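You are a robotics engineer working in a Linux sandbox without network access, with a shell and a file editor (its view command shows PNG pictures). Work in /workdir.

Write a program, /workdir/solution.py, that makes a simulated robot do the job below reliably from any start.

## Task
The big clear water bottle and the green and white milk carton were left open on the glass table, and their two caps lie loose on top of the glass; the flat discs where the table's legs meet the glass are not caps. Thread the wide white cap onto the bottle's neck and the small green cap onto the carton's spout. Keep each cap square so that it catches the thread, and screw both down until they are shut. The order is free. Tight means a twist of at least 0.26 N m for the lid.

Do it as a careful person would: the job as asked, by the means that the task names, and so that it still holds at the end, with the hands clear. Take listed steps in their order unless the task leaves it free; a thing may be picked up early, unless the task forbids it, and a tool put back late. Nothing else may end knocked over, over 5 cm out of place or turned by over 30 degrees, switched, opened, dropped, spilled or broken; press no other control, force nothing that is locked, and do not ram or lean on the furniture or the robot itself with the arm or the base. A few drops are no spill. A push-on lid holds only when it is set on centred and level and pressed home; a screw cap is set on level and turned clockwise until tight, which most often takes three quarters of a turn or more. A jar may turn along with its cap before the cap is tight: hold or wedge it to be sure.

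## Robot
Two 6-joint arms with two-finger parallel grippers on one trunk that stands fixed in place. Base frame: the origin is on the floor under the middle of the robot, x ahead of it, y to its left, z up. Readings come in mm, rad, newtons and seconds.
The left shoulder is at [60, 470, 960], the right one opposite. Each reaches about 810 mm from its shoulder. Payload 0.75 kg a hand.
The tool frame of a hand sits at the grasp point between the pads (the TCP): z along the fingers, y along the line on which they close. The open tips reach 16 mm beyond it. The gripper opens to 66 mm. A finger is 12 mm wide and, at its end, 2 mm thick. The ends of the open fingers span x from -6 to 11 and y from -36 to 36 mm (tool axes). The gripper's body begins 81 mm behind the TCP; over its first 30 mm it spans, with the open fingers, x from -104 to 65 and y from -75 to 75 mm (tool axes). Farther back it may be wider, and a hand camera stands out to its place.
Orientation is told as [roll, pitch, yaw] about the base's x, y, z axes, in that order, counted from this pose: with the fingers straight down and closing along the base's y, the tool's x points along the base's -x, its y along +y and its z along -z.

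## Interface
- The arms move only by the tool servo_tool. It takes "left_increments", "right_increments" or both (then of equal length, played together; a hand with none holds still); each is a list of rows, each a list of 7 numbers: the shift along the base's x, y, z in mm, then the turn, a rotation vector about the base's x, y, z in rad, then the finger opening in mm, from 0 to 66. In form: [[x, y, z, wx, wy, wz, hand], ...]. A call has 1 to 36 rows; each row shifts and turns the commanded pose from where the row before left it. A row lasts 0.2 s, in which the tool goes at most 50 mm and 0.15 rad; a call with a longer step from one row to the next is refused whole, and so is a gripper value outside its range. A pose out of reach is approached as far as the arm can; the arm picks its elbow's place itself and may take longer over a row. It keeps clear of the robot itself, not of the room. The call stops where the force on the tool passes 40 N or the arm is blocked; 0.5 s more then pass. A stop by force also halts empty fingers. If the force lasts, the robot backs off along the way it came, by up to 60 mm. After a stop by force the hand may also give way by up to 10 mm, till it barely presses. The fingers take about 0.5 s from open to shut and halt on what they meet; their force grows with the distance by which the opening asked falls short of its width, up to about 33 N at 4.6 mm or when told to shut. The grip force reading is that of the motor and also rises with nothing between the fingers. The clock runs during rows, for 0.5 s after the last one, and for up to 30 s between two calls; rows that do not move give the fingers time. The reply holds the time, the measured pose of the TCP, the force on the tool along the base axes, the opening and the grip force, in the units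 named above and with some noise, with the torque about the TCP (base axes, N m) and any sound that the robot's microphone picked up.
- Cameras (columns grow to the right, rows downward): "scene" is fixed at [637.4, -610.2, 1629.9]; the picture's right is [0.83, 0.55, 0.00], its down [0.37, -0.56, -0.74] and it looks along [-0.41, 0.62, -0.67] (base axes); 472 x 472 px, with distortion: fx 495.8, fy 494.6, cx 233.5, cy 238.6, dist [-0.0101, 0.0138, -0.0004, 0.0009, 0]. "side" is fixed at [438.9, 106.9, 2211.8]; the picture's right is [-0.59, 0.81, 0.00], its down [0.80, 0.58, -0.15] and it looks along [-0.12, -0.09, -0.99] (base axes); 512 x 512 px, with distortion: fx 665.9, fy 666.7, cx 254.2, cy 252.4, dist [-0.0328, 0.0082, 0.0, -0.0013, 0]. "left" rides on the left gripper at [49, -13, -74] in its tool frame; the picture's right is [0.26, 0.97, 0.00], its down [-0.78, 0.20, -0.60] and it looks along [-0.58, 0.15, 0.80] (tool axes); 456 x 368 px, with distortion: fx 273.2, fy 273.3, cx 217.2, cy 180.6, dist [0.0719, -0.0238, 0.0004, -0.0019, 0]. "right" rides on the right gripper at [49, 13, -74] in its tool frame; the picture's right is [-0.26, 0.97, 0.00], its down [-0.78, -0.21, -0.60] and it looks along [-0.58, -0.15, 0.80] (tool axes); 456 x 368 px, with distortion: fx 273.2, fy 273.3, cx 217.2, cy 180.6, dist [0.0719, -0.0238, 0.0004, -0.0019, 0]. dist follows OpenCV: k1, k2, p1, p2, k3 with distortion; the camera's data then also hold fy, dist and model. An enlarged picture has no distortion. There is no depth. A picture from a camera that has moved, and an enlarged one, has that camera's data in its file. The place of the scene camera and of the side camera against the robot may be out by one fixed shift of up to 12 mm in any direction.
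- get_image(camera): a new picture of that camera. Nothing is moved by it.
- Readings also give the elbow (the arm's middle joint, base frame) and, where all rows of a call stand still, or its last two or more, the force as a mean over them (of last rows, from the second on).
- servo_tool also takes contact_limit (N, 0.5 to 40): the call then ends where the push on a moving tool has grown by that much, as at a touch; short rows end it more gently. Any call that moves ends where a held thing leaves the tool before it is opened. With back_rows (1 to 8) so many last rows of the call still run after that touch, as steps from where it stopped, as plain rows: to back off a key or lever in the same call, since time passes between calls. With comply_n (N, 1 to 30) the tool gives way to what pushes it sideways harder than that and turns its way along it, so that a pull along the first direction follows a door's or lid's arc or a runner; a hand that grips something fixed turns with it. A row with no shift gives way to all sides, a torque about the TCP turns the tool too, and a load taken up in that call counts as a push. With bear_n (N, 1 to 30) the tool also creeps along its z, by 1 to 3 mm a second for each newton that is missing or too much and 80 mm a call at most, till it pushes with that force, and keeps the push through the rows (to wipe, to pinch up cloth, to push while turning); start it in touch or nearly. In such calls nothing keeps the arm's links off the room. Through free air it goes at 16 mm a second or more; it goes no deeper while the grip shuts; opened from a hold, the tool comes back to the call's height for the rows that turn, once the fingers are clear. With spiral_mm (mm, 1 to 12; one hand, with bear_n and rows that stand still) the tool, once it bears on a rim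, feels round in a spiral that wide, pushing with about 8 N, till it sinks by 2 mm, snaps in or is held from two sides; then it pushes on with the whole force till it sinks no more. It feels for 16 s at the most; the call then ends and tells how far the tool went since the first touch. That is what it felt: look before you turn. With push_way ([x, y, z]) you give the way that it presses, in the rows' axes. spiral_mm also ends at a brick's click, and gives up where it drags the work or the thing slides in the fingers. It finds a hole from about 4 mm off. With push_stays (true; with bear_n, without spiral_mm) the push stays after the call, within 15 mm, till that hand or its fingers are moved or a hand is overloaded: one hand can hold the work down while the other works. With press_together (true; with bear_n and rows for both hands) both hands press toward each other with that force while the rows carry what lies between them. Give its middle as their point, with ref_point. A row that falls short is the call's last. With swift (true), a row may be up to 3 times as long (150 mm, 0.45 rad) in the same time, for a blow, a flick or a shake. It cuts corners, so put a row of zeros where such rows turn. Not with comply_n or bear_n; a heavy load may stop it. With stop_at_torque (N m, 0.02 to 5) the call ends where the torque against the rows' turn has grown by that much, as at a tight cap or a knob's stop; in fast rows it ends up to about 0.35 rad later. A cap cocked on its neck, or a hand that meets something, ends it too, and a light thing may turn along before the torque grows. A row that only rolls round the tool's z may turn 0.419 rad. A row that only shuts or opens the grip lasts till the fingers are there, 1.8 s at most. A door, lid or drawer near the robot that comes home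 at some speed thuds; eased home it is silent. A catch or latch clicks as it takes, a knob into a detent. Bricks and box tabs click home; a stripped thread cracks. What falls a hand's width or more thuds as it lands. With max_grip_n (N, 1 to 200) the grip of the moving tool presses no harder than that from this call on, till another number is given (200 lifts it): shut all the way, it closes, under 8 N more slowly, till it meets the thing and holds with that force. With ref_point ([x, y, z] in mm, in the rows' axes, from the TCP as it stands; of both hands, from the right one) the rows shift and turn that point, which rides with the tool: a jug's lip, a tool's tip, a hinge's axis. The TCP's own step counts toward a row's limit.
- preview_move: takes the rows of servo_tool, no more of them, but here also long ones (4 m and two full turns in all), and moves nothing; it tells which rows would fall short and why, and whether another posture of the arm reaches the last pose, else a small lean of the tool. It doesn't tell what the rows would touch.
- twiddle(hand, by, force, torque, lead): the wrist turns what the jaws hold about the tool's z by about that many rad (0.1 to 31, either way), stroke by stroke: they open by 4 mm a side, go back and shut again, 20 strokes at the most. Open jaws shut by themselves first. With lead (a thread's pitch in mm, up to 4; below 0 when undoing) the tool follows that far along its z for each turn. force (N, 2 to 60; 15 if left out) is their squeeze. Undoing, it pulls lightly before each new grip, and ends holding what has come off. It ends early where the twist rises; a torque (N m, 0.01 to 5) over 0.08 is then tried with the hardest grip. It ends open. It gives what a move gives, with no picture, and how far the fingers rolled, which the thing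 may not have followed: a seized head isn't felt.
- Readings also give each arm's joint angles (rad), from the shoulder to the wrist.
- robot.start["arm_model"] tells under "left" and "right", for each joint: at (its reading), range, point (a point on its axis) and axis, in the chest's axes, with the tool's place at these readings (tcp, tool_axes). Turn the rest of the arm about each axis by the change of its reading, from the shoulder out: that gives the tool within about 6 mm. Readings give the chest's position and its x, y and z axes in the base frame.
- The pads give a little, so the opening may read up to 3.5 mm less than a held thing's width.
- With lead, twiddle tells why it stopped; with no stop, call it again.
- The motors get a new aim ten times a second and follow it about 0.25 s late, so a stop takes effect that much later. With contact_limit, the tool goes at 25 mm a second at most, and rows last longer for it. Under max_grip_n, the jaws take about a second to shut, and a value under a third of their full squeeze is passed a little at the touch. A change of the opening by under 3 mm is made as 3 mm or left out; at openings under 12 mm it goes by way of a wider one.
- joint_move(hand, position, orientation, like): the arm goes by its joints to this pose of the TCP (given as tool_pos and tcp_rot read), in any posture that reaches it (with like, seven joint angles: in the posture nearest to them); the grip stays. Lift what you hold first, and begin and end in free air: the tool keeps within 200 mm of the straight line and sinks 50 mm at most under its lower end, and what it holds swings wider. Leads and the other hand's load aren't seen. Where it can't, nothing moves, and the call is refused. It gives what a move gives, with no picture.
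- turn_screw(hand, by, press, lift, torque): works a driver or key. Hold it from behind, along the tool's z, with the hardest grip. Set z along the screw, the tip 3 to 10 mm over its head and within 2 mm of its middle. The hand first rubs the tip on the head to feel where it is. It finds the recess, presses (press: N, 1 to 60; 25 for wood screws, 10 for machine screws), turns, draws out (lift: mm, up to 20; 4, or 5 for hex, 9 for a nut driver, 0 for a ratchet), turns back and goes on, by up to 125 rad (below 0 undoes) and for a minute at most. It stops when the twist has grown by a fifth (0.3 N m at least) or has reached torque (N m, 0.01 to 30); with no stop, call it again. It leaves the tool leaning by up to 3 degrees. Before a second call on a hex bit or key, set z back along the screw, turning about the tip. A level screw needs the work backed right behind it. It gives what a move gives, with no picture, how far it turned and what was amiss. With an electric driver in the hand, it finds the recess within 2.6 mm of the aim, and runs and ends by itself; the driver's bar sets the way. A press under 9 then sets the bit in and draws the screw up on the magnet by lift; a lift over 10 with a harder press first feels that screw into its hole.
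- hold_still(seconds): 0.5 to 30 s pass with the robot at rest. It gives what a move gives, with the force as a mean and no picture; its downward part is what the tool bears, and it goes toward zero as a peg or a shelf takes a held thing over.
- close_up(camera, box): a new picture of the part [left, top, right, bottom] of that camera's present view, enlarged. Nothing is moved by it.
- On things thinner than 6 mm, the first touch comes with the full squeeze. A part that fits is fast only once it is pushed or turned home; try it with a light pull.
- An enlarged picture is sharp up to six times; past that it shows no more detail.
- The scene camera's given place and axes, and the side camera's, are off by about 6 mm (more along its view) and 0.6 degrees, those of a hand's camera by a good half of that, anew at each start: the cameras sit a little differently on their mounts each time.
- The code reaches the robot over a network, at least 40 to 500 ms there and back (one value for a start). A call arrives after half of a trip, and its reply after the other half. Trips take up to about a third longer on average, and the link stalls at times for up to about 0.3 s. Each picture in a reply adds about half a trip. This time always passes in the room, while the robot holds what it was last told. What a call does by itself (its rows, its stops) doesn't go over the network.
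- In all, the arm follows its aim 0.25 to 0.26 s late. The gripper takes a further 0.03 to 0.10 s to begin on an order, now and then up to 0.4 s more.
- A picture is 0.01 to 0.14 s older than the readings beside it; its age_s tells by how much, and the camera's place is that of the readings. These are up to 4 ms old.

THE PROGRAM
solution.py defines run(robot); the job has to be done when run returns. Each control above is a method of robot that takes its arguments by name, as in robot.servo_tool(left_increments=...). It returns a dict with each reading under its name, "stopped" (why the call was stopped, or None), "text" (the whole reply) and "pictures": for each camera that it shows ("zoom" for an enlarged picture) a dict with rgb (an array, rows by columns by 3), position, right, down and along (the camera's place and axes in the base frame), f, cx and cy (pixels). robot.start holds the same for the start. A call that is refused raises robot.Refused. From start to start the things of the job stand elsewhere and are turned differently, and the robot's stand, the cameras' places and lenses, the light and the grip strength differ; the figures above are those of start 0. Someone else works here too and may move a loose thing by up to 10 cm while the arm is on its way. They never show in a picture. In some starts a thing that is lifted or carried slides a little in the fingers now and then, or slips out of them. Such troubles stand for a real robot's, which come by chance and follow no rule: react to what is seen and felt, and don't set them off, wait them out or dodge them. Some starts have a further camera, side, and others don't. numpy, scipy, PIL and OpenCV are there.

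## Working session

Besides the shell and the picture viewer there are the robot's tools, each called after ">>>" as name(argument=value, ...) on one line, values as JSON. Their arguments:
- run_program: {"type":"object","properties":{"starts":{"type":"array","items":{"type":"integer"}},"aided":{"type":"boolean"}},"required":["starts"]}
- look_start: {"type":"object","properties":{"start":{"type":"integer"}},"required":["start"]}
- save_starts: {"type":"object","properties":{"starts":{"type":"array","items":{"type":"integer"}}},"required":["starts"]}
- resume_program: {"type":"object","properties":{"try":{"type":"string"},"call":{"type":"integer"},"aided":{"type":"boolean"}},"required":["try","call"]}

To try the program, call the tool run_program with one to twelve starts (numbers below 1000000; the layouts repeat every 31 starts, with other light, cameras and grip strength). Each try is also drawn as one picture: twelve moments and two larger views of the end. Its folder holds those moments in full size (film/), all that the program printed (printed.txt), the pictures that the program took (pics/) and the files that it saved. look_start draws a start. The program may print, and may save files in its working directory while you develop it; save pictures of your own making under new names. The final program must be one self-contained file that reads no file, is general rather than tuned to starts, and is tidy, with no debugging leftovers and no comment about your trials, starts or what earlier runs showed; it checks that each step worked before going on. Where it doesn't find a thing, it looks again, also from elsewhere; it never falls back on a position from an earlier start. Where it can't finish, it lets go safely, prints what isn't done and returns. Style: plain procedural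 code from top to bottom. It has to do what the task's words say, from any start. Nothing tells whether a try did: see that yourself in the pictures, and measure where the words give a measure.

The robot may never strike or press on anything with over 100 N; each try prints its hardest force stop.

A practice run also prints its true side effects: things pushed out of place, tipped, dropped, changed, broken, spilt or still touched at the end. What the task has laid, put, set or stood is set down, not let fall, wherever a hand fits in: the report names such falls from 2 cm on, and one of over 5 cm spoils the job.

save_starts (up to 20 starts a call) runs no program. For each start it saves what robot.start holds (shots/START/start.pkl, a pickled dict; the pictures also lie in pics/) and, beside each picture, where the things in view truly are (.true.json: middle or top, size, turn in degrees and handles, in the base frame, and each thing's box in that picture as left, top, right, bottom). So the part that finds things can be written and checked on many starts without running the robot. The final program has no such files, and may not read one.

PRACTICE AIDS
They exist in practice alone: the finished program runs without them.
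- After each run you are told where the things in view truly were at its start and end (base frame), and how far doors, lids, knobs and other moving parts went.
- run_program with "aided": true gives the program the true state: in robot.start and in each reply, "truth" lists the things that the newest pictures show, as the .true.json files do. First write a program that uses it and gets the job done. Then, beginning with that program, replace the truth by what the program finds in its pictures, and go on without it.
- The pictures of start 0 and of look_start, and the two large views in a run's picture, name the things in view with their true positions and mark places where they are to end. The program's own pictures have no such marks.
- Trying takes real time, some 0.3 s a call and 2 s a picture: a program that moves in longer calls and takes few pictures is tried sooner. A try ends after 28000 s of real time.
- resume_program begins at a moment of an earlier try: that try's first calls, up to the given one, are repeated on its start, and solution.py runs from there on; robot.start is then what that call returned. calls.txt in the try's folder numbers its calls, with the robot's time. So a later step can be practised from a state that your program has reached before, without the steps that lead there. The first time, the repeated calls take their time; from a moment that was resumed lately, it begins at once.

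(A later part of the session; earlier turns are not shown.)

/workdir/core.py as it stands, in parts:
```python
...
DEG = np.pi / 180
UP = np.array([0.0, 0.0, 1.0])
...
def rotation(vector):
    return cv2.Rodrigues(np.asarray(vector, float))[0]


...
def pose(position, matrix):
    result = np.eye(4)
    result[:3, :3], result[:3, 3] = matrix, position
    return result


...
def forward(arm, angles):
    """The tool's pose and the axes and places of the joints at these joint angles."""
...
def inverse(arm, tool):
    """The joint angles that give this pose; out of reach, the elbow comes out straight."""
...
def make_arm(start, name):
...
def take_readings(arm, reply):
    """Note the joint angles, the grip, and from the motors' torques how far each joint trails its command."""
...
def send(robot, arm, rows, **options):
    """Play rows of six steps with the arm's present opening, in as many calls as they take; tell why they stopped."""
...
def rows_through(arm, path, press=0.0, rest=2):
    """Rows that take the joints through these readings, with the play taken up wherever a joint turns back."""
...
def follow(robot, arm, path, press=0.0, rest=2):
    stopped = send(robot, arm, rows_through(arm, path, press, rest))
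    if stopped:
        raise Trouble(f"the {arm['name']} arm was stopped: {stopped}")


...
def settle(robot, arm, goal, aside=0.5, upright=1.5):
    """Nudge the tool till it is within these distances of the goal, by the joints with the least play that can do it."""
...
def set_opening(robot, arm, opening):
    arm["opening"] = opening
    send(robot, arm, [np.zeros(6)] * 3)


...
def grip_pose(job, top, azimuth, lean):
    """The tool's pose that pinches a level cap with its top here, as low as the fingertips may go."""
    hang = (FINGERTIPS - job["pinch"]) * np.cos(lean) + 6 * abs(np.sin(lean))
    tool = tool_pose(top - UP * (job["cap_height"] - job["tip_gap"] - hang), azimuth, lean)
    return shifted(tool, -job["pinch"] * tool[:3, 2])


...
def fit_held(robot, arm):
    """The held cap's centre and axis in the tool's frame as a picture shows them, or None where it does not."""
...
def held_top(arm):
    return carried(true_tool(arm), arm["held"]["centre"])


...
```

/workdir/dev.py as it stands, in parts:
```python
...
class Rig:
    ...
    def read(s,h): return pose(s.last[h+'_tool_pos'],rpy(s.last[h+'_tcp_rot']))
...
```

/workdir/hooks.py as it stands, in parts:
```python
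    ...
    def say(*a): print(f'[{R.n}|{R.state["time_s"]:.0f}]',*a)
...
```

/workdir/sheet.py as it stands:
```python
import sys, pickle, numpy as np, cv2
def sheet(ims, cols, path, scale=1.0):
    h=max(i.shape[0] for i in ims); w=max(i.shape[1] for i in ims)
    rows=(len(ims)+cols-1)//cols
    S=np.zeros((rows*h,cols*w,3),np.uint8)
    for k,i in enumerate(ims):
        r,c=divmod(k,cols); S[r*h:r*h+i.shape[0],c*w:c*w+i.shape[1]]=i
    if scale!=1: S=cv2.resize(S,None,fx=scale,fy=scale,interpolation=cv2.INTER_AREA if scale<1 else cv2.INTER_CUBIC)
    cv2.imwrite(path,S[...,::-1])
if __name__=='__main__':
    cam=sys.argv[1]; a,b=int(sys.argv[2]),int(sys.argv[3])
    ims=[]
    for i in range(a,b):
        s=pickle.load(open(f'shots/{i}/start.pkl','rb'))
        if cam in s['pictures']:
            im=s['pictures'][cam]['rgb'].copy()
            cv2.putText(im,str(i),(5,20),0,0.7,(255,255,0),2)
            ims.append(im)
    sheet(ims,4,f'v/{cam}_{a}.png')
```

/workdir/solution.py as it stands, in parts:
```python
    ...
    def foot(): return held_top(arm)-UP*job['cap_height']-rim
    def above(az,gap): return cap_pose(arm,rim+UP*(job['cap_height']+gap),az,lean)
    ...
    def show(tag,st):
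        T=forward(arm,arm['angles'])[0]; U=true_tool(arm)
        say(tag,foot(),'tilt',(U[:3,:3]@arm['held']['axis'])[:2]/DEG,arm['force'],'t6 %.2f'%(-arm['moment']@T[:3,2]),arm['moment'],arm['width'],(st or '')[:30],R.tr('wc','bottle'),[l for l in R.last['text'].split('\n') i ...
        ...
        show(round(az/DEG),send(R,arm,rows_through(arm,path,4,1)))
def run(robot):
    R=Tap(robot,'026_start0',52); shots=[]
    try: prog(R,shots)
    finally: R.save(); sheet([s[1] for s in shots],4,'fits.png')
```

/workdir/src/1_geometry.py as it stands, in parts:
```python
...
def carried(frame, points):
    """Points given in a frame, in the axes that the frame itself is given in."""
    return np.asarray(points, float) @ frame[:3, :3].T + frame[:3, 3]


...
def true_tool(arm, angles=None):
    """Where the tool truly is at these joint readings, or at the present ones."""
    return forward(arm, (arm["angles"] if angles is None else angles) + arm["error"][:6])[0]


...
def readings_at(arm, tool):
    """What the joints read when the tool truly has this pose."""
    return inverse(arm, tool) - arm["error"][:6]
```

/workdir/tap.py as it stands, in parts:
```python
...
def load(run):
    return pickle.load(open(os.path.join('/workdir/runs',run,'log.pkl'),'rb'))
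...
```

>>> resume_program(try="026_start0", call=52, aided=true)

```text
start 0: the program ran to its end; ended at 128 s after 22 calls; force stops 0; side effects: water jug/cap is still touched; picture: runs/027_start0/film.png
truly, at the start (base frame, mm): big water bottle middle [430.0, 0.0, 894.0], turned -90.0 degrees; milk carton middle [476.0, 197.0, 866.0], turned 40.0 degrees; lid middle [290.0, 100.0, 755.0], turned -90.0 degrees
truly, at the end (base frame, mm): big water bottle middle [430.0, -1.0, 894.0], turned -91.0 degrees; milk carton middle [476.0, 197.0, 866.0], turned 40.0 degrees; lid middle [430.0, -1.0, 1030.0], turned 151.0 degrees; lid middle [290.0, 100.0, 755.0], turned -90.0 degrees
 ok [ 310.57 -134.13  779.15] [6.57 9.87 0.95] m0.88 s1.00
[36|75] cap [ 307.81 -133.14  778.35] wc[310, -130, 764] y-90 t0
[38|78] settle True 1 [0.61 0.69 1.14] [-0.24 -0.29 -0.46]
[44|84] settle True 5 [0.11 0.02 0.23] [-0.61 -0.25  0.56]
[45|86] held [-5.07  0.   -5.65] [-0.57  0.   -0.82] 44.6 [ 308.69 -133.64  770.82] wc[309, -129, 764] y-90 t0
[46|86] (array([-5.22,  1.06, -4.58]), array([-0.57,  0.01, -0.82]))
[48|87] (array([-5.18,  1.01, -4.67]), array([-0.57,  0.01, -0.82])) wc[310, -129, 795] y-90 t1
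[48|87] range 91.51644854380484 11.516448543804849
[52|92] measure 1011 ok [ 430.31   -3.43 1009.94] [-0.28  0.1  -0.34] m0.82 s0.71
[52|92] (array([-5.18,  0.85, -4.37]), array([-0.58,  0.  , -0.82])) [ 430.27   -3.81 1010.27]
[64|113] [-0.4   0.12  3.05] -> [  0.46  -0.72 -11.82] [20.  18.6  8. ] wc[431, 0, 1042] y-129 t0 bottle[430, 0, 894] y-90 t0
[65|115] press [  0.38  -0.26 -23.11] tilt [0.23 0.78] [-6.6 -5.1  3.1] t6 0.12 [-0.03 -0.34 -0.1 ] 44.6  wc[431, 0, 1031] y-129 t0 bottle[430, 0, 894] y-90 t0 
[66|116] press [ -0.52  -1.21 -23.14] tilt [-0.17 -0.1 ] [20.1 18.2 11.2] t6 -0.14 [-0.52  0.37  0.12] 44.6  wc[430, -1, 1031] y-129 t0 bottle[430, 0, 894] y-90 t0 
[67|117] press [ -0.41  -0.51 -23.26] tilt [-0.07 -0.15] [-17.5 -15.8   2.2] t6 -0.19 [ 0.    0.02 -0.22] 44.6  wc[430, 0, 1030] y-129 t0 bottle[430, 0, 894] y-90 t0 
[68|119] press [ -0.07  -0.1  -23.05] tilt [-0.03 -0.03] [-11.5 -10.1   0.5] t6 -0.07 [0.13 0.24 0.09] 44.6  wc[431, 0, 1031] y-129 t0 bottle[430, 0, 894] y-90 t0 
[69|120] press [ -0.07  -0.1  -23.05] tilt [-0.03 -0.03] [-2.4 -2.4  8.1] t6 -0.07 [ 0.02  0.1  -0.01] 44.6  wc[430, 0, 1031] y-129 t0 bottle[430, 0, 894] y-90 t0 
[70|122] 76 [ -0.23   0.34 -22.9 ] tilt [0.06 0.63] [16.5 16.9  7.9] t6 -0.14 [0.07 0.6  0.27] 44.6  wc[430, 0, 1030] y-145 t0 bottle[430, 0, 894] y-90 t0 
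[71|123] 60 [ -0.33  -0.9  -22.95] tilt [-0.1  -0.03] [17.2 17.4  8.3] t6 -0.07 [-0.37  0.52  0.12] 44.6  wc[430, -1, 1030] y-161 t0 bottle[430, 0, 894] y-90 t0 
[72|125] 44 [  0.29  -0.16 -23.21] tilt [0.19 0.14] [-12.6 -16.8  -2.7] t6 -0.09 [ 0.67 -0.19  0.12] 44.6  wc[431, 0, 1030] y-177 t0 bottle[431, -1, 894] y-90 t0 
[73|126] 28 [  0.4    0.28 -23.29] tilt [-0.1  -0.06] [ -6.3 -10.9   5.6] t6 -0.01 [ 0.07 -0.02  0.02] 44.6  wc[431, 0, 1030] y167 t0 bottle[431, -1, 894] y-91 t0 
[74|128] 12 [  0.23  -0.35 -23.24] tilt [-0.26 -0.14] [ -9.1 -20.6  -3.5] t6 -0.02 [0.39 0.01 0.24] 44.6  wc[430, -1, 1030] y151 t0 bottle[430, -1, 894] y-91 t0
```

```bash
cd /workdir; python - <<'E'
s=open('solution.py').read()
b=s.index('def run(robot)')
s=s[:b]+'''    for n in range(4):
        top=held_top(arm)
        follow(R,arm,[arm['angles']],rest=1); set_opening(R,arm,job['opening']); show('open',None)
        follow(R,arm,[readings_at(arm,grip_pose(job,top,a,lean)) for a in np.linspace(az,first,12)])
        C.settle(R,arm,grip_pose(job,top,first,lean),0.8,1.5); show('back',None)
        set_opening(R,arm,0.0); tool=np.linalg.inv(true_tool(arm)); arm['held']={'shape':job['cap'],'centre':carried(tool,top),'axis':tool[:3,:3]@UP}
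        say(arm['held']['centre'],arm['held']['axis'],fit_held(R,arm)); show('shut',None)
        az=first
        while az>last+1e-3:
            z=foot()[2]; path=[readings_at(arm,above(az-a*DEG,z)) for a in (4,8,12,16)]; az-=16*DEG
            show(round(az/DEG),send(R,arm,rows_through(arm,path,8,1)))
'''+s[b:].replace("'026_start0',52","'027_start0',74")
open('solution.py','w').write(s)
E
```

```text
(no output)
```

>>> resume_program(try="027_start0", call=74, aided=true)

```text
start 0: the program ran to its end; ended at 215 s after 57 calls; force stops 0; side effects: water jug/cap is still touched; picture: runs/028_start0/film.png
truly, at the start (base frame, mm): big water bottle middle [430.0, 0.0, 894.0], turned -90.0 degrees; milk carton middle [476.0, 197.0, 866.0], turned 40.0 degrees; lid middle [290.0, 100.0, 755.0], turned -90.0 degrees
truly, at the end (base frame, mm): big water bottle middle [429.0, 0.0, 894.0], turned 139.0 degrees; milk carton middle [476.0, 197.0, 866.0], turned 40.0 degrees; lid middle [429.0, 0.0, 1027.0], turned -170.0 degrees; lid middle [290.0, 100.0, 755.0], turned -90.0 degrees
7, 1, 894] y-105 t0 
[106|181] [-5.38 -0.22 -5.81] [-0.57 -0.   -0.82] (array([-5.  ,  0.54, -4.53]), array([-0.59, -0.01, -0.81]))
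[106|181] shut [ -0.73   1.27 -24.01] tilt [ 0. -0.] [-14.3 -12.1   0. ] t6 0.04 [ 0.28 -0.09 -0.03] 43.5  wc[429, 2, 1028] y-11 t0 bottle[428, 2, 894] y-105 t0 
[107|182] 76 [ -1.41   2.05 -24.18] tilt [-0.26  0.16] [14.9 16.1  9.8] t6 0.00 [0.08 0.28 0.22] 43.5  wc[428, 3, 1028] y-27 t0 bottle[428, 2, 894] y-106 t0 
[108|184] 60 [ -2.02   0.67 -24.33] tilt [-0.31  0.46] [13.7 16.7 10.1] t6 0.08 [0.21 0.32 0.38] 43.5  wc[428, 1, 1028] y-43 t0 bottle[428, 1, 894] y-109 t0 
[109|186] 44 [ -0.01   1.48 -24.67] tilt [-0.07  0.16] [ -9.9 -13.5   5.7] t6 0.22 [ 0.67 -0.32  0.43] 43.5  wc[430, 2, 1028] y-59 t0 bottle[430, 2, 894] y-116 t0 
[110|188] 28 [  0.34  -1.29 -24.48] tilt [-0.33  0.04] [ -6.5 -12.8   8.3] t6 0.34 [0.21 0.15 0.6 ] 43.5  wc[430, -1, 1028] y-75 t0 bottle[430, -1, 894] y-132 t0 
[111|189] 12 [ -0.52  -0.29 -24.49] tilt [0.17 0.11] [ -6.3 -13.7   7.9] t6 0.42 [0.2  0.06 0.64] 43.5  wc[429, 0, 1028] y-91 t0 bottle[429, 0, 894] y-147 t0 
[113|192] open [ -2.57  -0.82 -25.14] tilt [ 1.02 -0.28] [-2.5 -5.  -0.3] t6 0.06 [ 0.15 -0.24  0.13] 65.6  wc[429, 0, 1028] y-91 t0 bottle[429, 0, 894] y-147 t0 
[124|205] back [  1.18  -0.81 -23.9 ] tilt [-0.08  0.29] [ 1.7 -0.3  2.8] t6 0.03 [-0.04  0.14  0.14] 65.6  wc[429, 0, 1028] y-91 t0 bottle[429, 0, 894] y-147 t0 
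[126|206] [-5.27  0.8  -5.55] [-0.57 -0.   -0.82] (array([-4.3 ,  0.64, -4.35]), array([-0.58, -0.01, -0.81]))
[126|206] shut [ -0.52  -0.29 -24.49] tilt [0. 0.] [-10.   -9.    0.6] t6 0.07 [ 0.26 -0.38 -0.2 ] 43.7  wc[430, 0, 1028] y-91 t0 bottle[430, 0, 894] y-147 t0 
[127|208] 76 [ -1.53   0.86 -24.37] tilt [-0.19  0.26] [16.5 16.2 10.8] t6 0.18 [-0.23  0.33  0.42] 43.7  wc[429, 1, 1028] y-107 t0 bottle[429, 1, 894] y-163 t0 
[128|210] 60 [ -1.87  -0.29 -24.21] tilt [-0.12  0.47] [5.2 5.9 6.7] t6 0.05 [0.3  0.24 0.32] 43.7  wc[429, -1, 1028] y-123 t0 bottle[429, -1, 894] y-179 t0 
[129|211] 44 [ -1.65   0.64 -24.17] tilt [-0.21  0.05] [ -9.9 -13.7   6. ] t6 0.20 [0.5  0.07 0.52] 43.7  wc[429, 0, 1027] y-138 t0 bottle[429, 0, 894] y171 t0 
[130|213] 28 [ -0.41   0.51 -24.15] tilt [-0.13  0.06] [ -9.  -14.5   5. ] t6 0.33 [ 0.41 -0.14  0.59] 43.7  wc[430, 0, 1027] y-154 t0 bottle[430, 0, 894] y155 t0 
[131|214] 12 [ -0.54   0.59 -24.01] tilt [0.16 0.13] [ -7.1 -13.5   7.8] t6 0.45 [ 0.19 -0.05  0.65] 43.7  wc[429, 0, 1027] y-170 t0 bottle[429, 0, 894] y139 t0
```

```bash
cd /workdir; tail -38 runs/028_start0/printed.txt | cut -c1-220; head -5 runs/027_start0/calls.txt;  tail -3 runs/027_start0/calls.txt
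```

```text
[73|126] 28 [  0.4    0.28 -23.29] tilt [-0.1  -0.06] [ -6.3 -10.9   5.6] t6 -0.01 [ 0.07 -0.02  0.02] 44.6  wc[431, 0, 1030] y167 t0 bottle[431, -1, 894] y-91 t0 
[74|128] 12 [  0.23  -0.35 -23.24] tilt [-0.26 -0.14] [ -9.1 -20.6  -3.5] t6 -0.02 [0.39 0.01 0.24] 44.6  wc[430, -1, 1030] y151 t0 bottle[430, -1, 894] y-91 t0 
[76|137] open [ -1.68   0.11 -24.56] tilt [ 0.25 -0.15] [4.9 5.8 6.1] t6 -0.01 [-0.32  0.11 -0.2 ] 65.9  wc[430, -1, 1030] y151 t0 bottle[430, -1, 894] y-92 t0 
[82|146] back [ -0.67  -0.23 -25.8 ] tilt [0.6  0.01] [-9.2 -7.8 -2.9] t6 -0.02 [ 0.22 -0.2  -0.19] 65.9  wc[430, -1, 1030] y151 t0 bottle[430, -1, 894] y-92 t0 
[84|147] [-6.86  0.39 -6.32] [-0.57  0.01 -0.82] (array([-5.23,  1.08, -6.47]), array([-0.58,  0.01, -0.82]))
[84|147] shut [  0.23  -0.35 -23.24] tilt [ 0. -0.] [-8.8 -6.5 -0.3] t6 -0.02 [-0.08 -0.07 -0.07] 44.3  wc[430, -2, 1030] y151 t0 bottle[430, -2, 894] y-92 t0 
[85|149] 76 [  0.72  -0.39 -23.42] tilt [ 0.01 -0.06] [13.4 11.1 10. ] t6 -0.16 [-0.05  0.57  0.21] 44.3  wc[430, -2, 1029] y133 t0 bottle[430, -2, 894] y-92 t0 
[86|150] 60 [  1.13  -2.56 -23.23] tilt [0.21 0.32] [16.6 14.  12.7] t6 -0.13 [0.11 0.4  0.14] 44.3  wc[430, -4, 1029] y117 t0 bottle[430, -4, 894] y-94 t0 
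[87|152] 44 [  1.49  -2.58 -23.53] tilt [-0.24 -0.13] [ -7.2 -12.9   9.5] t6 -0.07 [0.32 0.08 0.11] 44.3  wc[430, -4, 1029] y101 t0 bottle[430, -4, 894] y-94 t0 
[88|154] 28 [  2.18  -2.18 -23.52] tilt [0.07 0.29] [ -8.8 -17.8   4.6] t6 0.02 [ 0.33 -0.12  0.18] 44.3  wc[430, -3, 1029] y85 t0 bottle[430, -4, 894] y-94 t0 
[89|155] 12 [  1.89  -1.79 -23.43] tilt [-0.22  0.35] [-0.5 -8.5 10.9] t6 0.16 [-0.26  0.23  0.07] 44.3  wc[430, -3, 1029] y69 t0 bottle[430, -3, 894] y-94 t0 
[91|158] open [ -3.18   1.66 -23.38] tilt [ 0.87 -0.18] [-12.4 -23.1  -7.4] t6 0.03 [ 0.22 -0.21  0.13] 65.9  wc[430, -4, 1029] y69 t0 bottle[430, -4, 894] y-95 t0 
[93|162] back [  0.84  -1.94 -21.78] tilt [-0.72 -0.04] [-18.3 -16.   -7.4] t6 -0.00 [ 0.09 -0.24 -0.19] 65.9  wc[430, -4, 1029] y69 t0 bottle[430, -4, 894] y-95 t0 
[95|164] [-5.58 -0.68 -5.11] [-0.58  0.   -0.82] (array([-3.46,  0.64, -4.91]), array([-0.59, -0.  , -0.81]))
[95|164] shut [  1.89  -1.79 -23.43] tilt [0. 0.] [-3.1 -3.9  3.3] t6 -0.01 [-0.54  0.1   0.08] 43.7  wc[431, -3, 1029] y69 t0 bottle[431, -4, 894] y-95 t0 
[96|165] 76 [  1.57  -0.36 -23.8 ] tilt [-0.41 -0.17] [16.2 16.1 11.9] t6 0.02 [-0.35  0.36  0.23] 43.7  wc[430, -1, 1029] y53 t0 bottle[430, -1, 894] y-97 t0 
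[97|167] 60 [  1.55  -1.34 -23.24] tilt [-0.19  0.37] [15.8 16.8 12.1] t6 0.01 [-0.2   0.28  0.12] 43.7  wc[430, -2, 1029] y37 t0 bottle[430, -2, 894] y-97 t0 
[98|169] 44 [ -0.67  -5.32 -22.85] tilt [0.55 0.73] [-11.5 -17.7  -3.1] t6 0.02 [ 0.48 -0.36  0.07] 43.7  wc[427, -6, 1029] y21 t1 bottle[429, -5, 895] y-98 t1 
[99|171] 28 [  1.72  -2.96 -23.62] tilt [-0.52  0.3 ] [ -8.6 -19.5   1.6] t6 0.05 [0.17 0.18 0.23] 43.7  wc[430, -3, 1028] y4 t0 bottle[430, -4, 894] y-99 t0 
[100|172] 12 [ -0.73   1.27 -24.01] tilt [0.11 0.27] [ -9.  -19.1   4.6] t6 0.26 [-0.06 -0.09  0.26] 43.7  wc[427, 1, 1028] y-11 t0 bottle[427, 1, 894] y-105 t0 
[102|175] open [ -3.54   2.75 -25.5 ] tilt [ 1.27 -0.22] [0.9 0.6 1.8] t6 0.08 [ 0.   -0.17  0.07] 65.6  wc[427, 1, 1028] y-11 t0 bottle[427, 1, 894] y-105 t0 
[104|179] back [  0.28   1.23 -24.48] tilt [-0.35  0.21] [-20.  -17.1  -8.5] t6 0.00 [ 0.31 -0.19 -0.15] 65.6  wc[427, 1, 1028] y-11 t0 bottle[427, 1, 894] y-105 t0 
[106|181] [-5.38 -0.22 -5.81] [-0.57 -0.   -0.82] (array([-5.  ,  0.54, -4.53]), array([-0.59, -0.01, -0.81]))
[106|181] shut [ -0.73   1.27 -24.01] tilt [ 0. -0.] [-14.3 -12.1   0. ] t6 0.04 [ 0.28 -0.09 -0.03] 43.5  wc[429, 2, 1028] y-11 t0 bottle[428, 2, 894] y-105 t0 
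[107|182] 76 [ -1.41   2.05 -24.18] tilt [-0.26  0.16] [14.9 16.1  9.8] t6 0.00 [0.08 0.28 0.22] 43.5  wc[428, 3, 1028] y-27 t0 bottle[428, 2, 894] y-106 t0 
[108|184] 60 [ -2.02   0.67 -24.33] tilt [-0.31  0.46] [13.7 16.7 10.1] t6 0.08 [0.21 0.32 0.38] 43.5  wc[428, 1, 1028] y-43 t0 bottle[428, 1, 894] y-109 t0 
[109|186] 44 [ -0.01   1.48 -24.67] tilt [-0.07  0.16] [ -9.9 -13.5   5.7] t6 0.22 [ 0.67 -0.32  0.43] 43.5  wc[430, 2, 1028] y-59 t0 bottle[430, 2, 894] y-116 t0 
[110|188] 28 [  0.34  -1.29 -24.48] tilt [-0.33  0.04] [ -6.5 -12.8   8.3] t6 0.34 [0.21 0.15 0.6 ] 43.5  wc[430, -1, 1028] y-75 t0 bottle[430, -1, 894] y-132 t0 
[111|189] 12 [ -0.52  -0.29 -24.49] tilt [0.17 0.11] [ -6.3 -13.7   7.9] t6 0.42 [0.2  0.06 0.64] 43.5  wc[429, 0, 1028] y-91 t0 bottle[429, 0, 894] y-147 t0 
[113|192] open [ -2.57  -0.82 -25.14] tilt [ 1.02 -0.28] [-2.5 -5.  -0.3] t6 0.06 [ 0.15 -0.24  0.13] 65.6  wc[429, 0, 1028] y-91 t0 bottle[429, 0, 894] y-147 t0 
[124|205] back [  1.18  -0.81 -23.9 ] tilt [-0.08  0.29] [ 1.7 -0.3  2.8] t6 0.03 [-0.04  0.14  0.14] 65.6  wc[429, 0, 1028] y-91 t0 bottle[429, 0, 894] y-147 t0 
[126|206] [-5.27  0.8  -5.55] [-0.57 -0.   -0.82] (array([-4.3 ,  0.64, -4.35]), array([-0.58, -0.01, -0.81]))
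[126|206] shut [ -0.52  -0.29 -24.49] tilt [0. 0.] [-10.   -9.    0.6] t6 0.07 [ 0.26 -0.38 -0.2 ] 43.7  wc[430, 0, 1028] y-91 t0 bottle[430, 0, 894] y-147 t0 
[127|208] 76 [ -1.53   0.86 -24.37] tilt [-0.19  0.26] [16.5 16.2 10.8] t6 0.18 [-0.23  0.33  0.42] 43.7  wc[429, 1, 1028] y-107 t0 bottle[429, 1, 894] y-163 t0 
[128|210] 60 [ -1.87  -0.29 -24.21] tilt [-0.12  0.47] [5.2 5.9 6.7] t6 0.05 [0.3  0.24 0.32] 43.7  wc[429, -1, 1028] y-123 t0 bottle[429, -1, 894] y-179 t0 
[129|211] 44 [ -1.65   0.64 -24.17] tilt [-0.21  0.05] [ -9.9 -13.7   6. ] t6 0.20 [0.5  0.07 0.52] 43.7  wc[429, 0, 1027] y-138 t0 bottle[429, 0, 894] y171 t0 
[130|213] 28 [ -0.41   0.51 -24.15] tilt [-0.13  0.06] [ -9.  -14.5   5. ] t6 0.33 [ 0.41 -0.14  0.59] 43.7  wc[430, 0, 1027] y-154 t0 bottle[430, 0, 894] y155 t0 
[131|214] 12 [ -0.54   0.59 -24.01] tilt [0.16 0.13] [ -7.1 -13.5   7.8] t6 0.45 [ 0.19 -0.05  0.65] 43.7  wc[429, 0, 1027] y-170 t0 bottle[429, 0, 894] y139 t0 
1 1.9 s servo_tool
2 5.9 s servo_tool
3 6.0 s get_image
4 8.2 s servo_tool
5 8.3 s get_image
72 124.9 s servo_tool
73 126.5 s servo_tool
74 128.1 s servo_tool
```

```bash
cd /workdir; cat > comp.py <<'E'
from tap import *
from core import *
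import sys
def series(run,h):
    log=load(run); arm=make_arm(log[0][2],h); cmd=forward(arm,arm['angles'])[0]; out=[]
    for n,(m,k,r) in enumerate(log):
        if m!='servo_tool': continue
        take_readings(arm,r)
        if h+'_increments' not in k: continue
        for row in k[h+'_increments']: cmd=pose(cmd[:3,3]+row[:3],rotation(row[3:6])@cmd[:3,:3])
        if r['stopped']: cmd=forward(arm,arm['angles'])[0]
        T,axes,places=forward(arm,arm['angles'])
        tau=np.r_[np.cross(axes[:3],places[4]-places[:3])@arm['force']/1000,axes[3:]@arm['moment']]
        full=np.cross(axes,T[:3,3]-places)@arm['force']/1000+axes@arm['moment']
        out.append((n,(inverse(arm,cmd)-arm['angles'])*1000,tau,full,arm['angles'].copy(),bool(r['stopped'])))
    return out
if __name__=='__main__':
    S=series(sys.argv[1],sys.argv[2]); a,b=int(sys.argv[3]),int(sys.argv[4])
    for n,d,tau,full,q,st in S:
        if a<=n<=b: print(n,d.round(1),tau,full,st or '')
    for lo,hi in((0,a-1),(a,b)):
        D=np.array([s[1] for s in S if lo<=s[0]<=hi]); T=np.array([s[2] for s in S if lo<=s[0]<=hi])
        for j in range(6):
            p=np.polyfit(T[:,j],D[:,j],1); print(lo,j+1,p,np.std(D[:,j]-np.polyval(p,T[:,j])).round(2),np.std(D[:,j]).round(2),T[:,j].min().round(2),T[:,j].max().round(2))
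E
python comp.py 028_start0 right 96 111;  python comp.py 025_start3 left 59 70
```

```text
96 [  1.8  -9.9 -18.6 -25.3  22.7  23.9] [-0.13 -0.33 -3.56  0.01  0.55 -0.02] [-1.36 -4.69 -7.91  0.71 -4.5  -0.02] 
97 [  3.2  -5.2 -11.9 -12.   28.8  13.5] [-0.47 -0.22 -3.76  0.08  0.35 -0.01] [-1.03 -4.99 -8.53  0.23 -4.8  -0.01] 
98 [  6.3   2.4 -27.6  -0.   18.8  10.6] [-0.73 -3.66  1.05  0.   -0.6  -0.02] [-1.1  -0.46  4.25 -0.2   3.22 -0.02] 
99 [  6.4  28.6 -31.6  23.   23.5  -9.9] [-1.71 -5.84 -0.49  0.24 -0.11 -0.05] [-2.96 -2.62  2.73 -0.41  3.45 -0.05] 
100 [  0.7  30.5 -20.7  27.1  15.2   3.3] [-0.95 -7.43 -1.82 -0.09 -0.11 -0.26] [-2.5  -4.31  1.3  -0.89  3.46 -0.26] 
101 [  0.6  -0.6 -20.6  24.2  14.4   3.6] [ 0.2  -2.28 -1.62 -0.46  0.17 -0.12] [ 0.28 -2.98 -2.33 -0.82 -0.7  -0.12] 
102 [  0.4  -1.8 -18.    4.5  10.8   2.4] [-0.24 -0.69 -0.52 -0.14 -0.11 -0.08] [-0.14 -1.08 -0.91 -0.35 -0.41 -0.08] 
103 [  0.8   4.8 -32.1 -13.6  13.9  11.3] [ 0.49 -2.53  1.75 -0.14 -0.37 -0.01] [ 2.74  1.89  6.17 -0.52  4.96 -0.01] 
104 [  1.2   1.9 -25.9 -15.    8.2  16.8] [ 0.56 -1.99  2.02  0.09 -0.38 -0.  ] [ 2.89  2.51  6.52 -0.35  5.08 -0.  ] 
105 [ -0.8   0.4 -22.5 -12.8   5.7  12. ] [ 0.47 -4.51 -0.38  0.14 -0.24 -0.04] [ 2.21 -1.79  2.34  0.41  3.21 -0.04] 
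107 [  0.3 -25.2  -6.8 -23.9  10.3  19.7] [ 0.22  0.47 -2.88  0.26  0.21 -0.  ] [-0.85 -3.91 -7.26  0.92 -4.48 -0.  ] 
108 [ -2.6 -12.3  -5.3 -13.7  18.7  19. ] [ 0.18  0.36 -3.16  0.37  0.1  -0.08] [ 0.09 -4.24 -7.76  0.68 -4.57 -0.08] 
109 [-2.6 31.4 -6.5 -0.6 22.8 19.8] [-0.08 -6.77 -1.62  0.14 -0.76 -0.22] [ 0.1  -5.43 -0.28  0.04  1.32 -0.22] 
110 [ -1.7  38.8 -18.7  18.5  30.   11.9] [-0.79 -7.49 -2.5   0.24 -0.27 -0.34] [-1.08 -6.1  -1.11 -0.44  1.41 -0.34] 
111 [ -2.6  37.4 -26.   24.5  27.7  17.5] [-0.79 -7.66 -2.67  0.2  -0.39 -0.42] [-1.44 -5.93 -0.95 -0.76  1.82 -0.42] 
0 1 [-3.38  0.52] 3.54 4.17 -2.0 0.95
0 2 [ -6.81 -15.61] 7.04 21.74 -8.04 4.23
0 3 [-1.78 -8.2 ] 14.79 15.11 -3.95 2.45
0 4 [-14.17  -3.41] 10.57 10.81 -0.4 0.48
0 5 [-6.59 -0.28] 13.77 13.96 -0.74 0.63
0 6 [-24.    3.3] 7.16 7.34 -0.16 0.19
96 1 [-1.89  0.27] 2.46 2.73 -1.71 0.56
96 2 [ -6.25 -12.97] 6.02 19.34 -7.66 0.47
96 3 [ -3.12 -23.71] 6.24 8.4 -3.76 2.02
96 4 [-21.77   1.68] 17.58 18.13 -0.46 0.37
96 5 [ 1.15 18.25] 7.42 7.43 -0.76 0.55
96 6 [-0.31 11.67] 8.51 8.51 -0.42 -0.0
59 [  59.2   33.3  -50.8  -28.4    0.2 5742.9] [ 0.51 -4.91 -1.64 -0.19 -0.44  0.03] [ 0.58 -3.22  0.05  0.07  1.69  0.03] 
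60 [  63.5   54.8  -90.1  -38.2   36.2 -531.4] [-0.17 -6.05 -3.52  0.19  0.13 -0.06] [-0.1  -6.02 -3.49  0.24  0.03 -0.06] 
61 [  63.2   77.6 -132.4  -37.8   73.7 -533.2] [ 0.02 -5.93 -2.18  0.25  0.01 -0.03] [ 0.16 -3.72  0.03  0.33  2.22 -0.03] 
62 [  56.9   97.7 -169.2  -21.2  108.  -540.4] [-0.01 -5.07 -1.23  0.06 -0.46 -0.06] [ 0.16 -2.46  1.39  0.09  2.62 -0.06] 
63 [  49.7  105.8 -184.5   -0.6  117.5 -543.5] [-0.07 -4.72  0.   -0.32 -0.83 -0.05] [ 0.16 -0.5   4.22 -0.35  4.22 -0.05] 
64 [  40.9  104.3 -182.9   23.8  112.9 -543.8] [-0.09 -4.87 -2.8  -0.29  0.17 -0.03] [-0.05 -4.73 -2.66 -0.25  0.15 -0.03] 
65 [  34.1   88.7 -155.    39.7   88.  -547. ] [-0.44 -5.77 -1.11 -0.32 -0.25 -0.06] [-0.21 -1.89  2.77 -0.45  3.89 -0.06] 
66 [  31.8   63.3 -110.    41.8   47.8 -551.7] [ 0.35 -6.22 -1.14 -0.3  -0.2  -0.03] [ 0.61 -1.85  3.23 -0.13  4.38 -0.03] 
67 [  34.2   36.   -62.2   32.6    6.1 -550.3] [ 0.56 -5.44 -3.17 -0.06  0.55 -0.03] [ 0.61 -5.01 -2.74  0.28  0.43 -0.03] 
68 [  34.2   57.8  -58.8   32.1    9.9 -554.2] [ 0.41 -9.99 -4.77 -0.04  0.29 -0.05] [ 0.58 -7.93 -2.72  0.31  2.06 -0.05] 
69 [  33.2   73.3  -52.7   33.6   13.2 -558. ] [ -0.11 -12.06  -6.84   0.06   0.26  -0.07] [ -0.03 -11.72  -6.5    0.29   0.35  -0.07] 
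70 [  32.9   83.7  -50.5   33.6   13.8 -558.2] [ -0.15 -15.2   -9.21  -0.12   0.38   0.08] [ -0.26 -15.79  -9.8    0.2   -0.6    0.08] 
0 1 [-49.23  23.21] 30.22 32.94 -0.55 0.52
0 2 [-7.21  0.05] 15.07 24.62 -4.4 4.39
0 3 [ -4.28 -24.75] 40.49 41.4 -5.12 2.93
0 4 [-155.16   -9.93] 24.8 29.24 -0.15 0.15
0 5 [-15.38 -11.65] 19.61 20.63 -0.45 0.52
0 6 [11644.67  2586.04] 2819.03 2872.92 -0.09 0.08
59 1 [-2.18 44.62] 12.45 12.46 -0.44 0.56
59 2 [ 0.03 73.27] 23.55 23.55 -15.2 -4.72
59 3 [ -13.58 -150.82] 38.81 52.03 -9.21 0.0
59 4 [-89.61   1.23] 25.53 30.77 -0.32 0.25
59 5 [-65.05  50.25] 35.35 43.48 -0.83 0.55
59 6 [18350.71   557.39] 1574.46 1738.32 -0.07 0.08
```

```bash
cd /workdir; cat > comp2.py <<'E'
from tap import *
from core import *
import sys
from scipy.optimize import least_squares
def data(run,h,a,b):
    log=load(run); arm=make_arm(log[0][2],h); out=[]; S=np.zeros(3); Rr=np.eye(3)
    for n,(m,k,r) in enumerate(log):
        if m!='servo_tool': continue
        take_readings(arm,r)
        if h+'_increments' not in k or n<a or n>b: continue
        if not out: T0=forward(arm,arm['angles'])[0]
        else:
            for row in k[h+'_increments']: S=S+row[:3]; Rr=rotation(row[3:6])@Rr
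        assert not r['stopped'],n
        T,axes,places=forward(arm,arm['angles'])
        tau=np.r_[np.cross(axes[:3],places[4]-places[:3])@arm['force']/1000,axes[3:]@arm['moment']]
        out.append((n,S,Rr,arm['angles'].copy(),tau,arm['force'].copy(),arm['moment'].copy()))
    return arm,T0,out
arm,T0,D=data(sys.argv[1],sys.argv[2],int(sys.argv[3]),int(sys.argv[4]))
def lags(x): return np.array([(inverse(arm,pose(T0[:3,3]+x[:3]+S,Rr@rotation(x[3:6]/1000)@T0[:3,:3]))-q+np.pi)%(2*np.pi)-np.pi for n,S,Rr,q,*_ in D])*1000
TAU=np.array([d[4] for d in D])
def res(x): return (lags(x)+TAU*x[6:12]-x[12:18]).ravel()
f=least_squares(res,np.r_[np.zeros(6),np.ones(6)*5,np.zeros(6)],loss='soft_l1',f_scale=3); x=f.x
print(x[:6],'compl',x[6:12],'off',x[12:]); E=res(x).reshape(-1,6); print('rms',E.std(0))
if len(sys.argv)>5:
    for d,l,e in zip(D,lags(x),E):
        if d[0]>=int(sys.argv[5]): print(d[0],l.round(1),d[4],e.round(1),d[5])
E
python comp2.py 028_start0 right 1 131 96; python comp2.py 028_start0 right 1 63; python comp2.py 025_start3 left 1 70 57
```

```text
[ -3.15   0.1    9.75   2.38 -33.39   5.74] compl [ 5.49  6.11  1.94 17.56  5.25 55.53] off [ -2.1  -23.02  -7.57   2.86   5.02  -1.96]
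rms [2.56 6.97 8.57 5.94 6.64 5.76]
96 [ -1.4 -22.2  -8.2 -12.9  16.   12.3] [-0.13 -0.33 -3.56  0.01  0.55 -0.02] [  0.   -1.2  -7.5 -15.5  13.9  13.2] [16.2 16.1 11.9]
97 [  1.5 -19.    0.4  -4.8  18.1   4.8] [-0.47 -0.22 -3.76  0.08  0.35 -0.01] [ 1.1  2.7  0.7 -6.2 14.9  6.3] [15.8 16.8 12.1]
98 [  6.4 -12.  -14.4  -0.5   6.6   7.5] [-0.73 -3.66  1.05  0.   -0.6  -0.02] [  4.5 -11.3  -4.8  -3.3  -1.6   8.5] [-11.5 -17.7  -3.1]
99 [  8.3  13.7 -16.9  15.7  12.   -8.2] [-1.71 -5.84 -0.49  0.24 -0.11 -0.05] [  1.    1.1 -10.2  17.1   6.4  -9.1] [ -8.6 -19.5   1.6]
100 [ 3.9 15.5 -4.9 16.4  5.6  6.4] [-0.95 -7.43 -1.82 -0.09 -0.11 -0.26] [ 0.7 -6.8 -0.8 12.  -0.  -6.1] [ -9.  -19.1   4.6]
101 [  3.8 -14.9  -6.   13.6   5.3   6.4] [ 0.2  -2.28 -1.62 -0.46  0.17 -0.12] [ 7.  -5.8 -1.6  2.6  1.2  1.7] [0.9 2.3 5.6]
102 [  3.6 -16.2  -3.4  -6.2   1.7   5.2] [-0.24 -0.69 -0.52 -0.14 -0.11 -0.08] [  4.3   2.7   3.2 -11.5  -3.9   2.5] [0.9 0.6 1.8]
103 [ -3.1  -5.9 -23.2   0.5  11.4   0.8] [ 0.49 -2.53  1.75 -0.14 -0.37 -0.01] [  1.7   1.7 -12.2  -4.9   4.4   2.3] [-19.8 -17.1  -7.2]
104 [ -2.8  -8.8 -17.   -1.1   5.6   6.3] [ 0.56 -1.99  2.02  0.09 -0.38 -0.  ] [ 2.4  2.  -5.5 -2.4 -1.4  8.2] [-20.  -17.1  -8.5]
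105 [ -4.7 -10.4 -13.6   1.2   3.    1.6] [ 0.47 -4.51 -0.38  0.14 -0.24 -0.04] [ -0.1 -14.9  -6.8   0.8  -3.3   1.5] [-14.3 -12.1   0. ]
107 [ -2.8 -37.4   3.4 -11.5   3.7   8.2] [ 0.22  0.47 -2.88  0.26  0.21 -0.  ] [  0.5 -11.5   5.3  -9.8  -0.2  10. ] [14.9 16.1  9.8]
108 [ -4.2 -26.    6.9  -6.5   8.   10.2] [ 0.18  0.36 -3.16  0.37  0.1  -0.08] [-1.2 -0.8  8.4 -2.8  3.5  7.5] [13.7 16.7 10.1]
109 [-2.5 16.2  8.3 -1.2  9.8 16.9] [-0.08 -6.77 -1.62  0.14 -0.76 -0.22] [-0.8 -2.2 12.7 -1.7  0.8  6.8] [ -9.9 -13.5   5.7]
110 [ 0.1 23.6 -3.5 11.2 18.3 13.6] [-0.79 -7.49 -2.5   0.24 -0.27 -0.34] [-2.1  0.9 -0.7 12.6 11.8 -3.5] [ -6.5 -12.8   8.3]
111 [  0.6  22.3 -10.   13.8  18.1  20.5] [-0.79 -7.66 -2.67  0.2  -0.39 -0.42] [-1.6 -1.4 -7.6 14.4 11.  -0.7] [ -6.3 -13.7   7.9]
112 [  0.6 -10.  -11.   12.3  11.    8.4] [-0.92 -4.49 -0.7  -0.56 -0.65 -0.23] [ -2.3 -14.4  -4.8  -0.3   2.6  -2.2] [ -6.6 -14.7   1.2]
113 [ -0.2 -11.1  -9.3   4.6   5.8  -1.5] [-0.2  -1.2  -0.03 -0.12 -0.29 -0.06] [ 0.8  4.6 -1.8 -0.4 -0.7 -3.1] [-2.5 -5.  -0.3]
114 [ -3.5  -2.5 -29.    0.9  14.8   2.8] [ 0.56 -1.69  2.13 -0.09 -0.4   0.01] [  1.7  10.2 -17.3  -3.6   7.7   5.5] [-19.2 -16.3  -8.4]
115 [ -3.1 -10.9 -12.6   1.2   3.8   2.8] [ 1.15 -2.09  1.82  0.   -0.34 -0.05] [ 5.4 -0.7 -1.5 -1.6 -3.   2.1] [-20.1 -15.5  -7.8]
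116 [ -2.4 -11.  -19.4   4.8  12.8  -1.8] [ 0.04 -1.44 -2.14 -0.13  0.36 -0.03] [ -0.1   3.2 -16.   -0.4   9.6  -1.4] [7.8 7.3 7.8]
117 [ -4.   -9.  -21.7   4.8   6.8  -2.8] [ 0.18 -1.33 -0.39 -0.1   0.3  -0.01] [ -0.9   5.9 -14.9   0.2   3.3  -1.1] [-2.6 -1.9  1.1]
118 [ -0.1 -12.2  -9.3   2.7   0.5   0.3] [ 0.17 -1.4  -1.52 -0.03  0.37 -0.04] [ 3.   2.3 -4.6 -0.8 -2.5 -0.1] [4.1 4.2 5.5]
119 [  2.2 -11.3 -15.7  -3.7  11.4   9.9] [-0.17 -0.45 -1.38  0.11 -0.06 -0.04] [  3.4   8.9 -10.8  -4.7   6.1   9.5] [7.  6.  5.2]
120 [ -2.8 -13.1 -16.    3.6  13.1   2.7] [-0.06  0.18 -1.23  0.01 -0.04 -0.06] [ -1.1  11.  -10.8   1.    7.9   1.5] [8.2 7.4 4.8]
121 [ -8.  -11.  -20.8  12.6   7.9  -8.6] [ 1.13 -0.97  2.04 -0.1  -0.35  0.03] [ 0.3  6.1 -9.3  7.9  1.  -4.9] [-17.3 -12.9  -8.1]
122 [ -0.  -11.5 -15.9   3.   -0.1   0. ] [-0.04 -1.33  2.    0.   -0.13  0.05] [ 1.9  3.4 -4.5  0.2 -5.8  4.7] [-17.1 -15.8  -8.4]
123 [  2.4 -12.6 -14.   -2.    0.7   8.8] [-0.94 -1.64 -0.12  0.12  0.36 -0.04] [-0.7  0.3 -6.7 -2.7 -2.4  8.5] [-3.9 -6.1 -0.1]
124 [  1.6 -11.7 -15.4   2.1  10.    9.5] [-0.7  -1.18 -0.81  0.08  0.18 -0.03] [-0.2  4.1 -9.4  0.6  5.9  9.9] [ 1.7 -0.3  2.8]
125 [  0.4 -12.2 -15.5   1.1   9.5   9.2] [ 0.1  -3.56 -0.47 -0.08 -0.49 -0.07] [  3.1 -10.9  -8.8  -3.2   1.9   7. ] [-10.   -9.    0.6]
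127 [  2.2 -31.6   1.5 -12.8   5.   17.8] [-0.27  0.28 -3.14  0.08  0.52 -0.18] [  2.8  -6.9   3.  -14.2   2.7   9.9] [16.5 16.2 10.8]
128 [ -1.  -19.4   2.7  -5.4   9.2   7.2] [-0.06 -1.31 -2.04  0.37 -0.02 -0.05] [ 0.8 -4.4  6.3 -1.7  4.   6.1] [5.2 5.9 6.7]
129 [-1.3 19.4 -5.2  0.  18.  12.9] [-0.14 -6.97 -1.71  0.35 -0.4  -0.2 ] [-0.  -0.1 -1.   3.3 10.9  4. ] [ -9.9 -13.7   6. ]
130 [ 0.4 21.2 -9.6  6.9 23.5 18.3] [-0.24 -6.58 -1.55  0.12 -0.57 -0.33] [ 1.2  4.1 -5.1  6.  15.5  2. ] [ -9.  -14.5   5. ]
131 [ 1.4 23.5 -8.7 10.6 21.  23.9] [-0.39 -7.68 -2.67  0.1  -0.44 -0.45] [ 1.3 -0.4 -6.3  9.5 13.7  1. ] [ -7.1 -13.5   7.8]
[ -3.3    0.74   9.16  -1.77 -29.78 103.78] compl [ 4.35  7.4   2.66 19.33  5.28 66.27] off [ -0.2  -20.67  -2.04   0.18  -0.36 -99.48]
rms [2.47 5.63 7.55 4.25 5.41 6.27]
[ -21.81    6.74   26.92   23.79 -167.48 -177.69] compl [23.85  5.28  1.07 19.39 -0.16 42.4 ] off [  16.52  -35.93  -26.43   -2.14   30.97 -325.36]
rms [ 32.48  12.03  26.75  18.15  16.81 257.73]
57 [  27.5  -22.2  -37.5   -1.8   32.8 -331.3] [ 0.09 -1.64  1.99  0.06 -0.44 -0.03] [13.2  5.  -9.   1.5  1.9 -7.4] [-21.5  18.1  -9.9]
58 [  25.3  -65.8   -9.4   -0.8   16.2 -329.7] [-0.26  2.57 -1.83  0.07  0.38 -0.01] [  2.6 -16.3  15.1   2.6 -14.9  -4.7] [ 23.3 -20.    8.9]
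59 [  25.1  -15.4  -13.3   -0.4   24.5 -330.7] [ 0.51 -4.91 -1.64 -0.19 -0.44  0.03] [20.7 -5.4 11.4 -1.9 -6.4 -4.3] [-7.6  7.6  4.6]
60 [  28.8  -11.9  -20.6   -8.3   30.8 -322.3] [-0.17 -6.05 -3.52  0.19  0.13 -0.06] [ 8.3 -7.9  2.1 -2.6 -0.2  0.4] [ 0.1 -0.5 11.8]
61 [  30.8   -7.4  -29.9  -14.1   39.2 -322.1] [ 0.02 -5.93 -2.18  0.25  0.01 -0.03] [14.7 -2.8 -5.8 -7.1  8.2  2.1] [-8.5  7.1  6.4]
62 [  29.2   -1.5  -40.7  -10.1   52.3 -326.4] [-0.01 -5.07 -1.23  0.06 -0.46 -0.06] [ 12.4   7.7 -15.6  -6.9  21.4  -3.5] [-11.9   9.8   2.8]
63 [  27.6    1.3  -46.1   -5.1   55.1 -326.8] [-0.07 -4.72  0.   -0.32 -0.83 -0.05] [  9.5  12.3 -19.7  -9.3  24.2  -3.6] [-19.6  16.   -2.3]
64 [  24.     6.3  -56.2    4.8   61.3 -324.9] [-0.09 -4.87 -2.8  -0.29  0.17 -0.03] [  5.4  16.5 -32.8   1.3  30.3  -0.8] [ 0.1 -0.3  9.4]
65 [  20.7    7.1  -58.5   11.4   62.1 -325.8] [-0.44 -5.77 -1.11 -0.32 -0.25 -0.06] [ -6.4  12.5 -33.2   7.4  31.2  -3.1] [-16.5  12.5   1.8]
66 [  19.2    2.2  -50.9   11.7   53.9 -328.3] [ 0.35 -6.22 -1.14 -0.3  -0.2  -0.03] [ 11.    5.3 -25.7   8.   23.   -4.4] [-17.2  15.1   1.7]
67 [  19.5   -6.8  -35.9    8.4   41.2 -326.2] [ 0.56 -5.44 -3.17 -0.06  0.55 -0.03] [ 16.3   0.4 -12.8   9.5  10.2  -2.3] [ 1.3  0.3 10.7]
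68 [  19.6   13.   -28.     7.5   42.5 -330.2] [ 0.41 -9.99 -4.77 -0.04  0.29 -0.05] [12.8 -3.8 -6.7  8.9 11.5 -7. ] [-6.1  6.1 15.2]
69 [  18.7   27.   -18.4    8.6   43.8 -334.1] [ -0.11 -12.06  -6.84   0.06   0.26  -0.07] [ -0.4  -0.9   0.7  11.9  12.8 -11.5] [-0.2 -0.1 22.9]
70 [  18.5   36.5  -14.     8.5   43.3 -334.3] [ -0.15 -15.2   -9.21  -0.12   0.38   0.08] [-1.6 -7.9  2.5  8.4 12.2 -5.8] [ 4.  -3.7 31.3]
```

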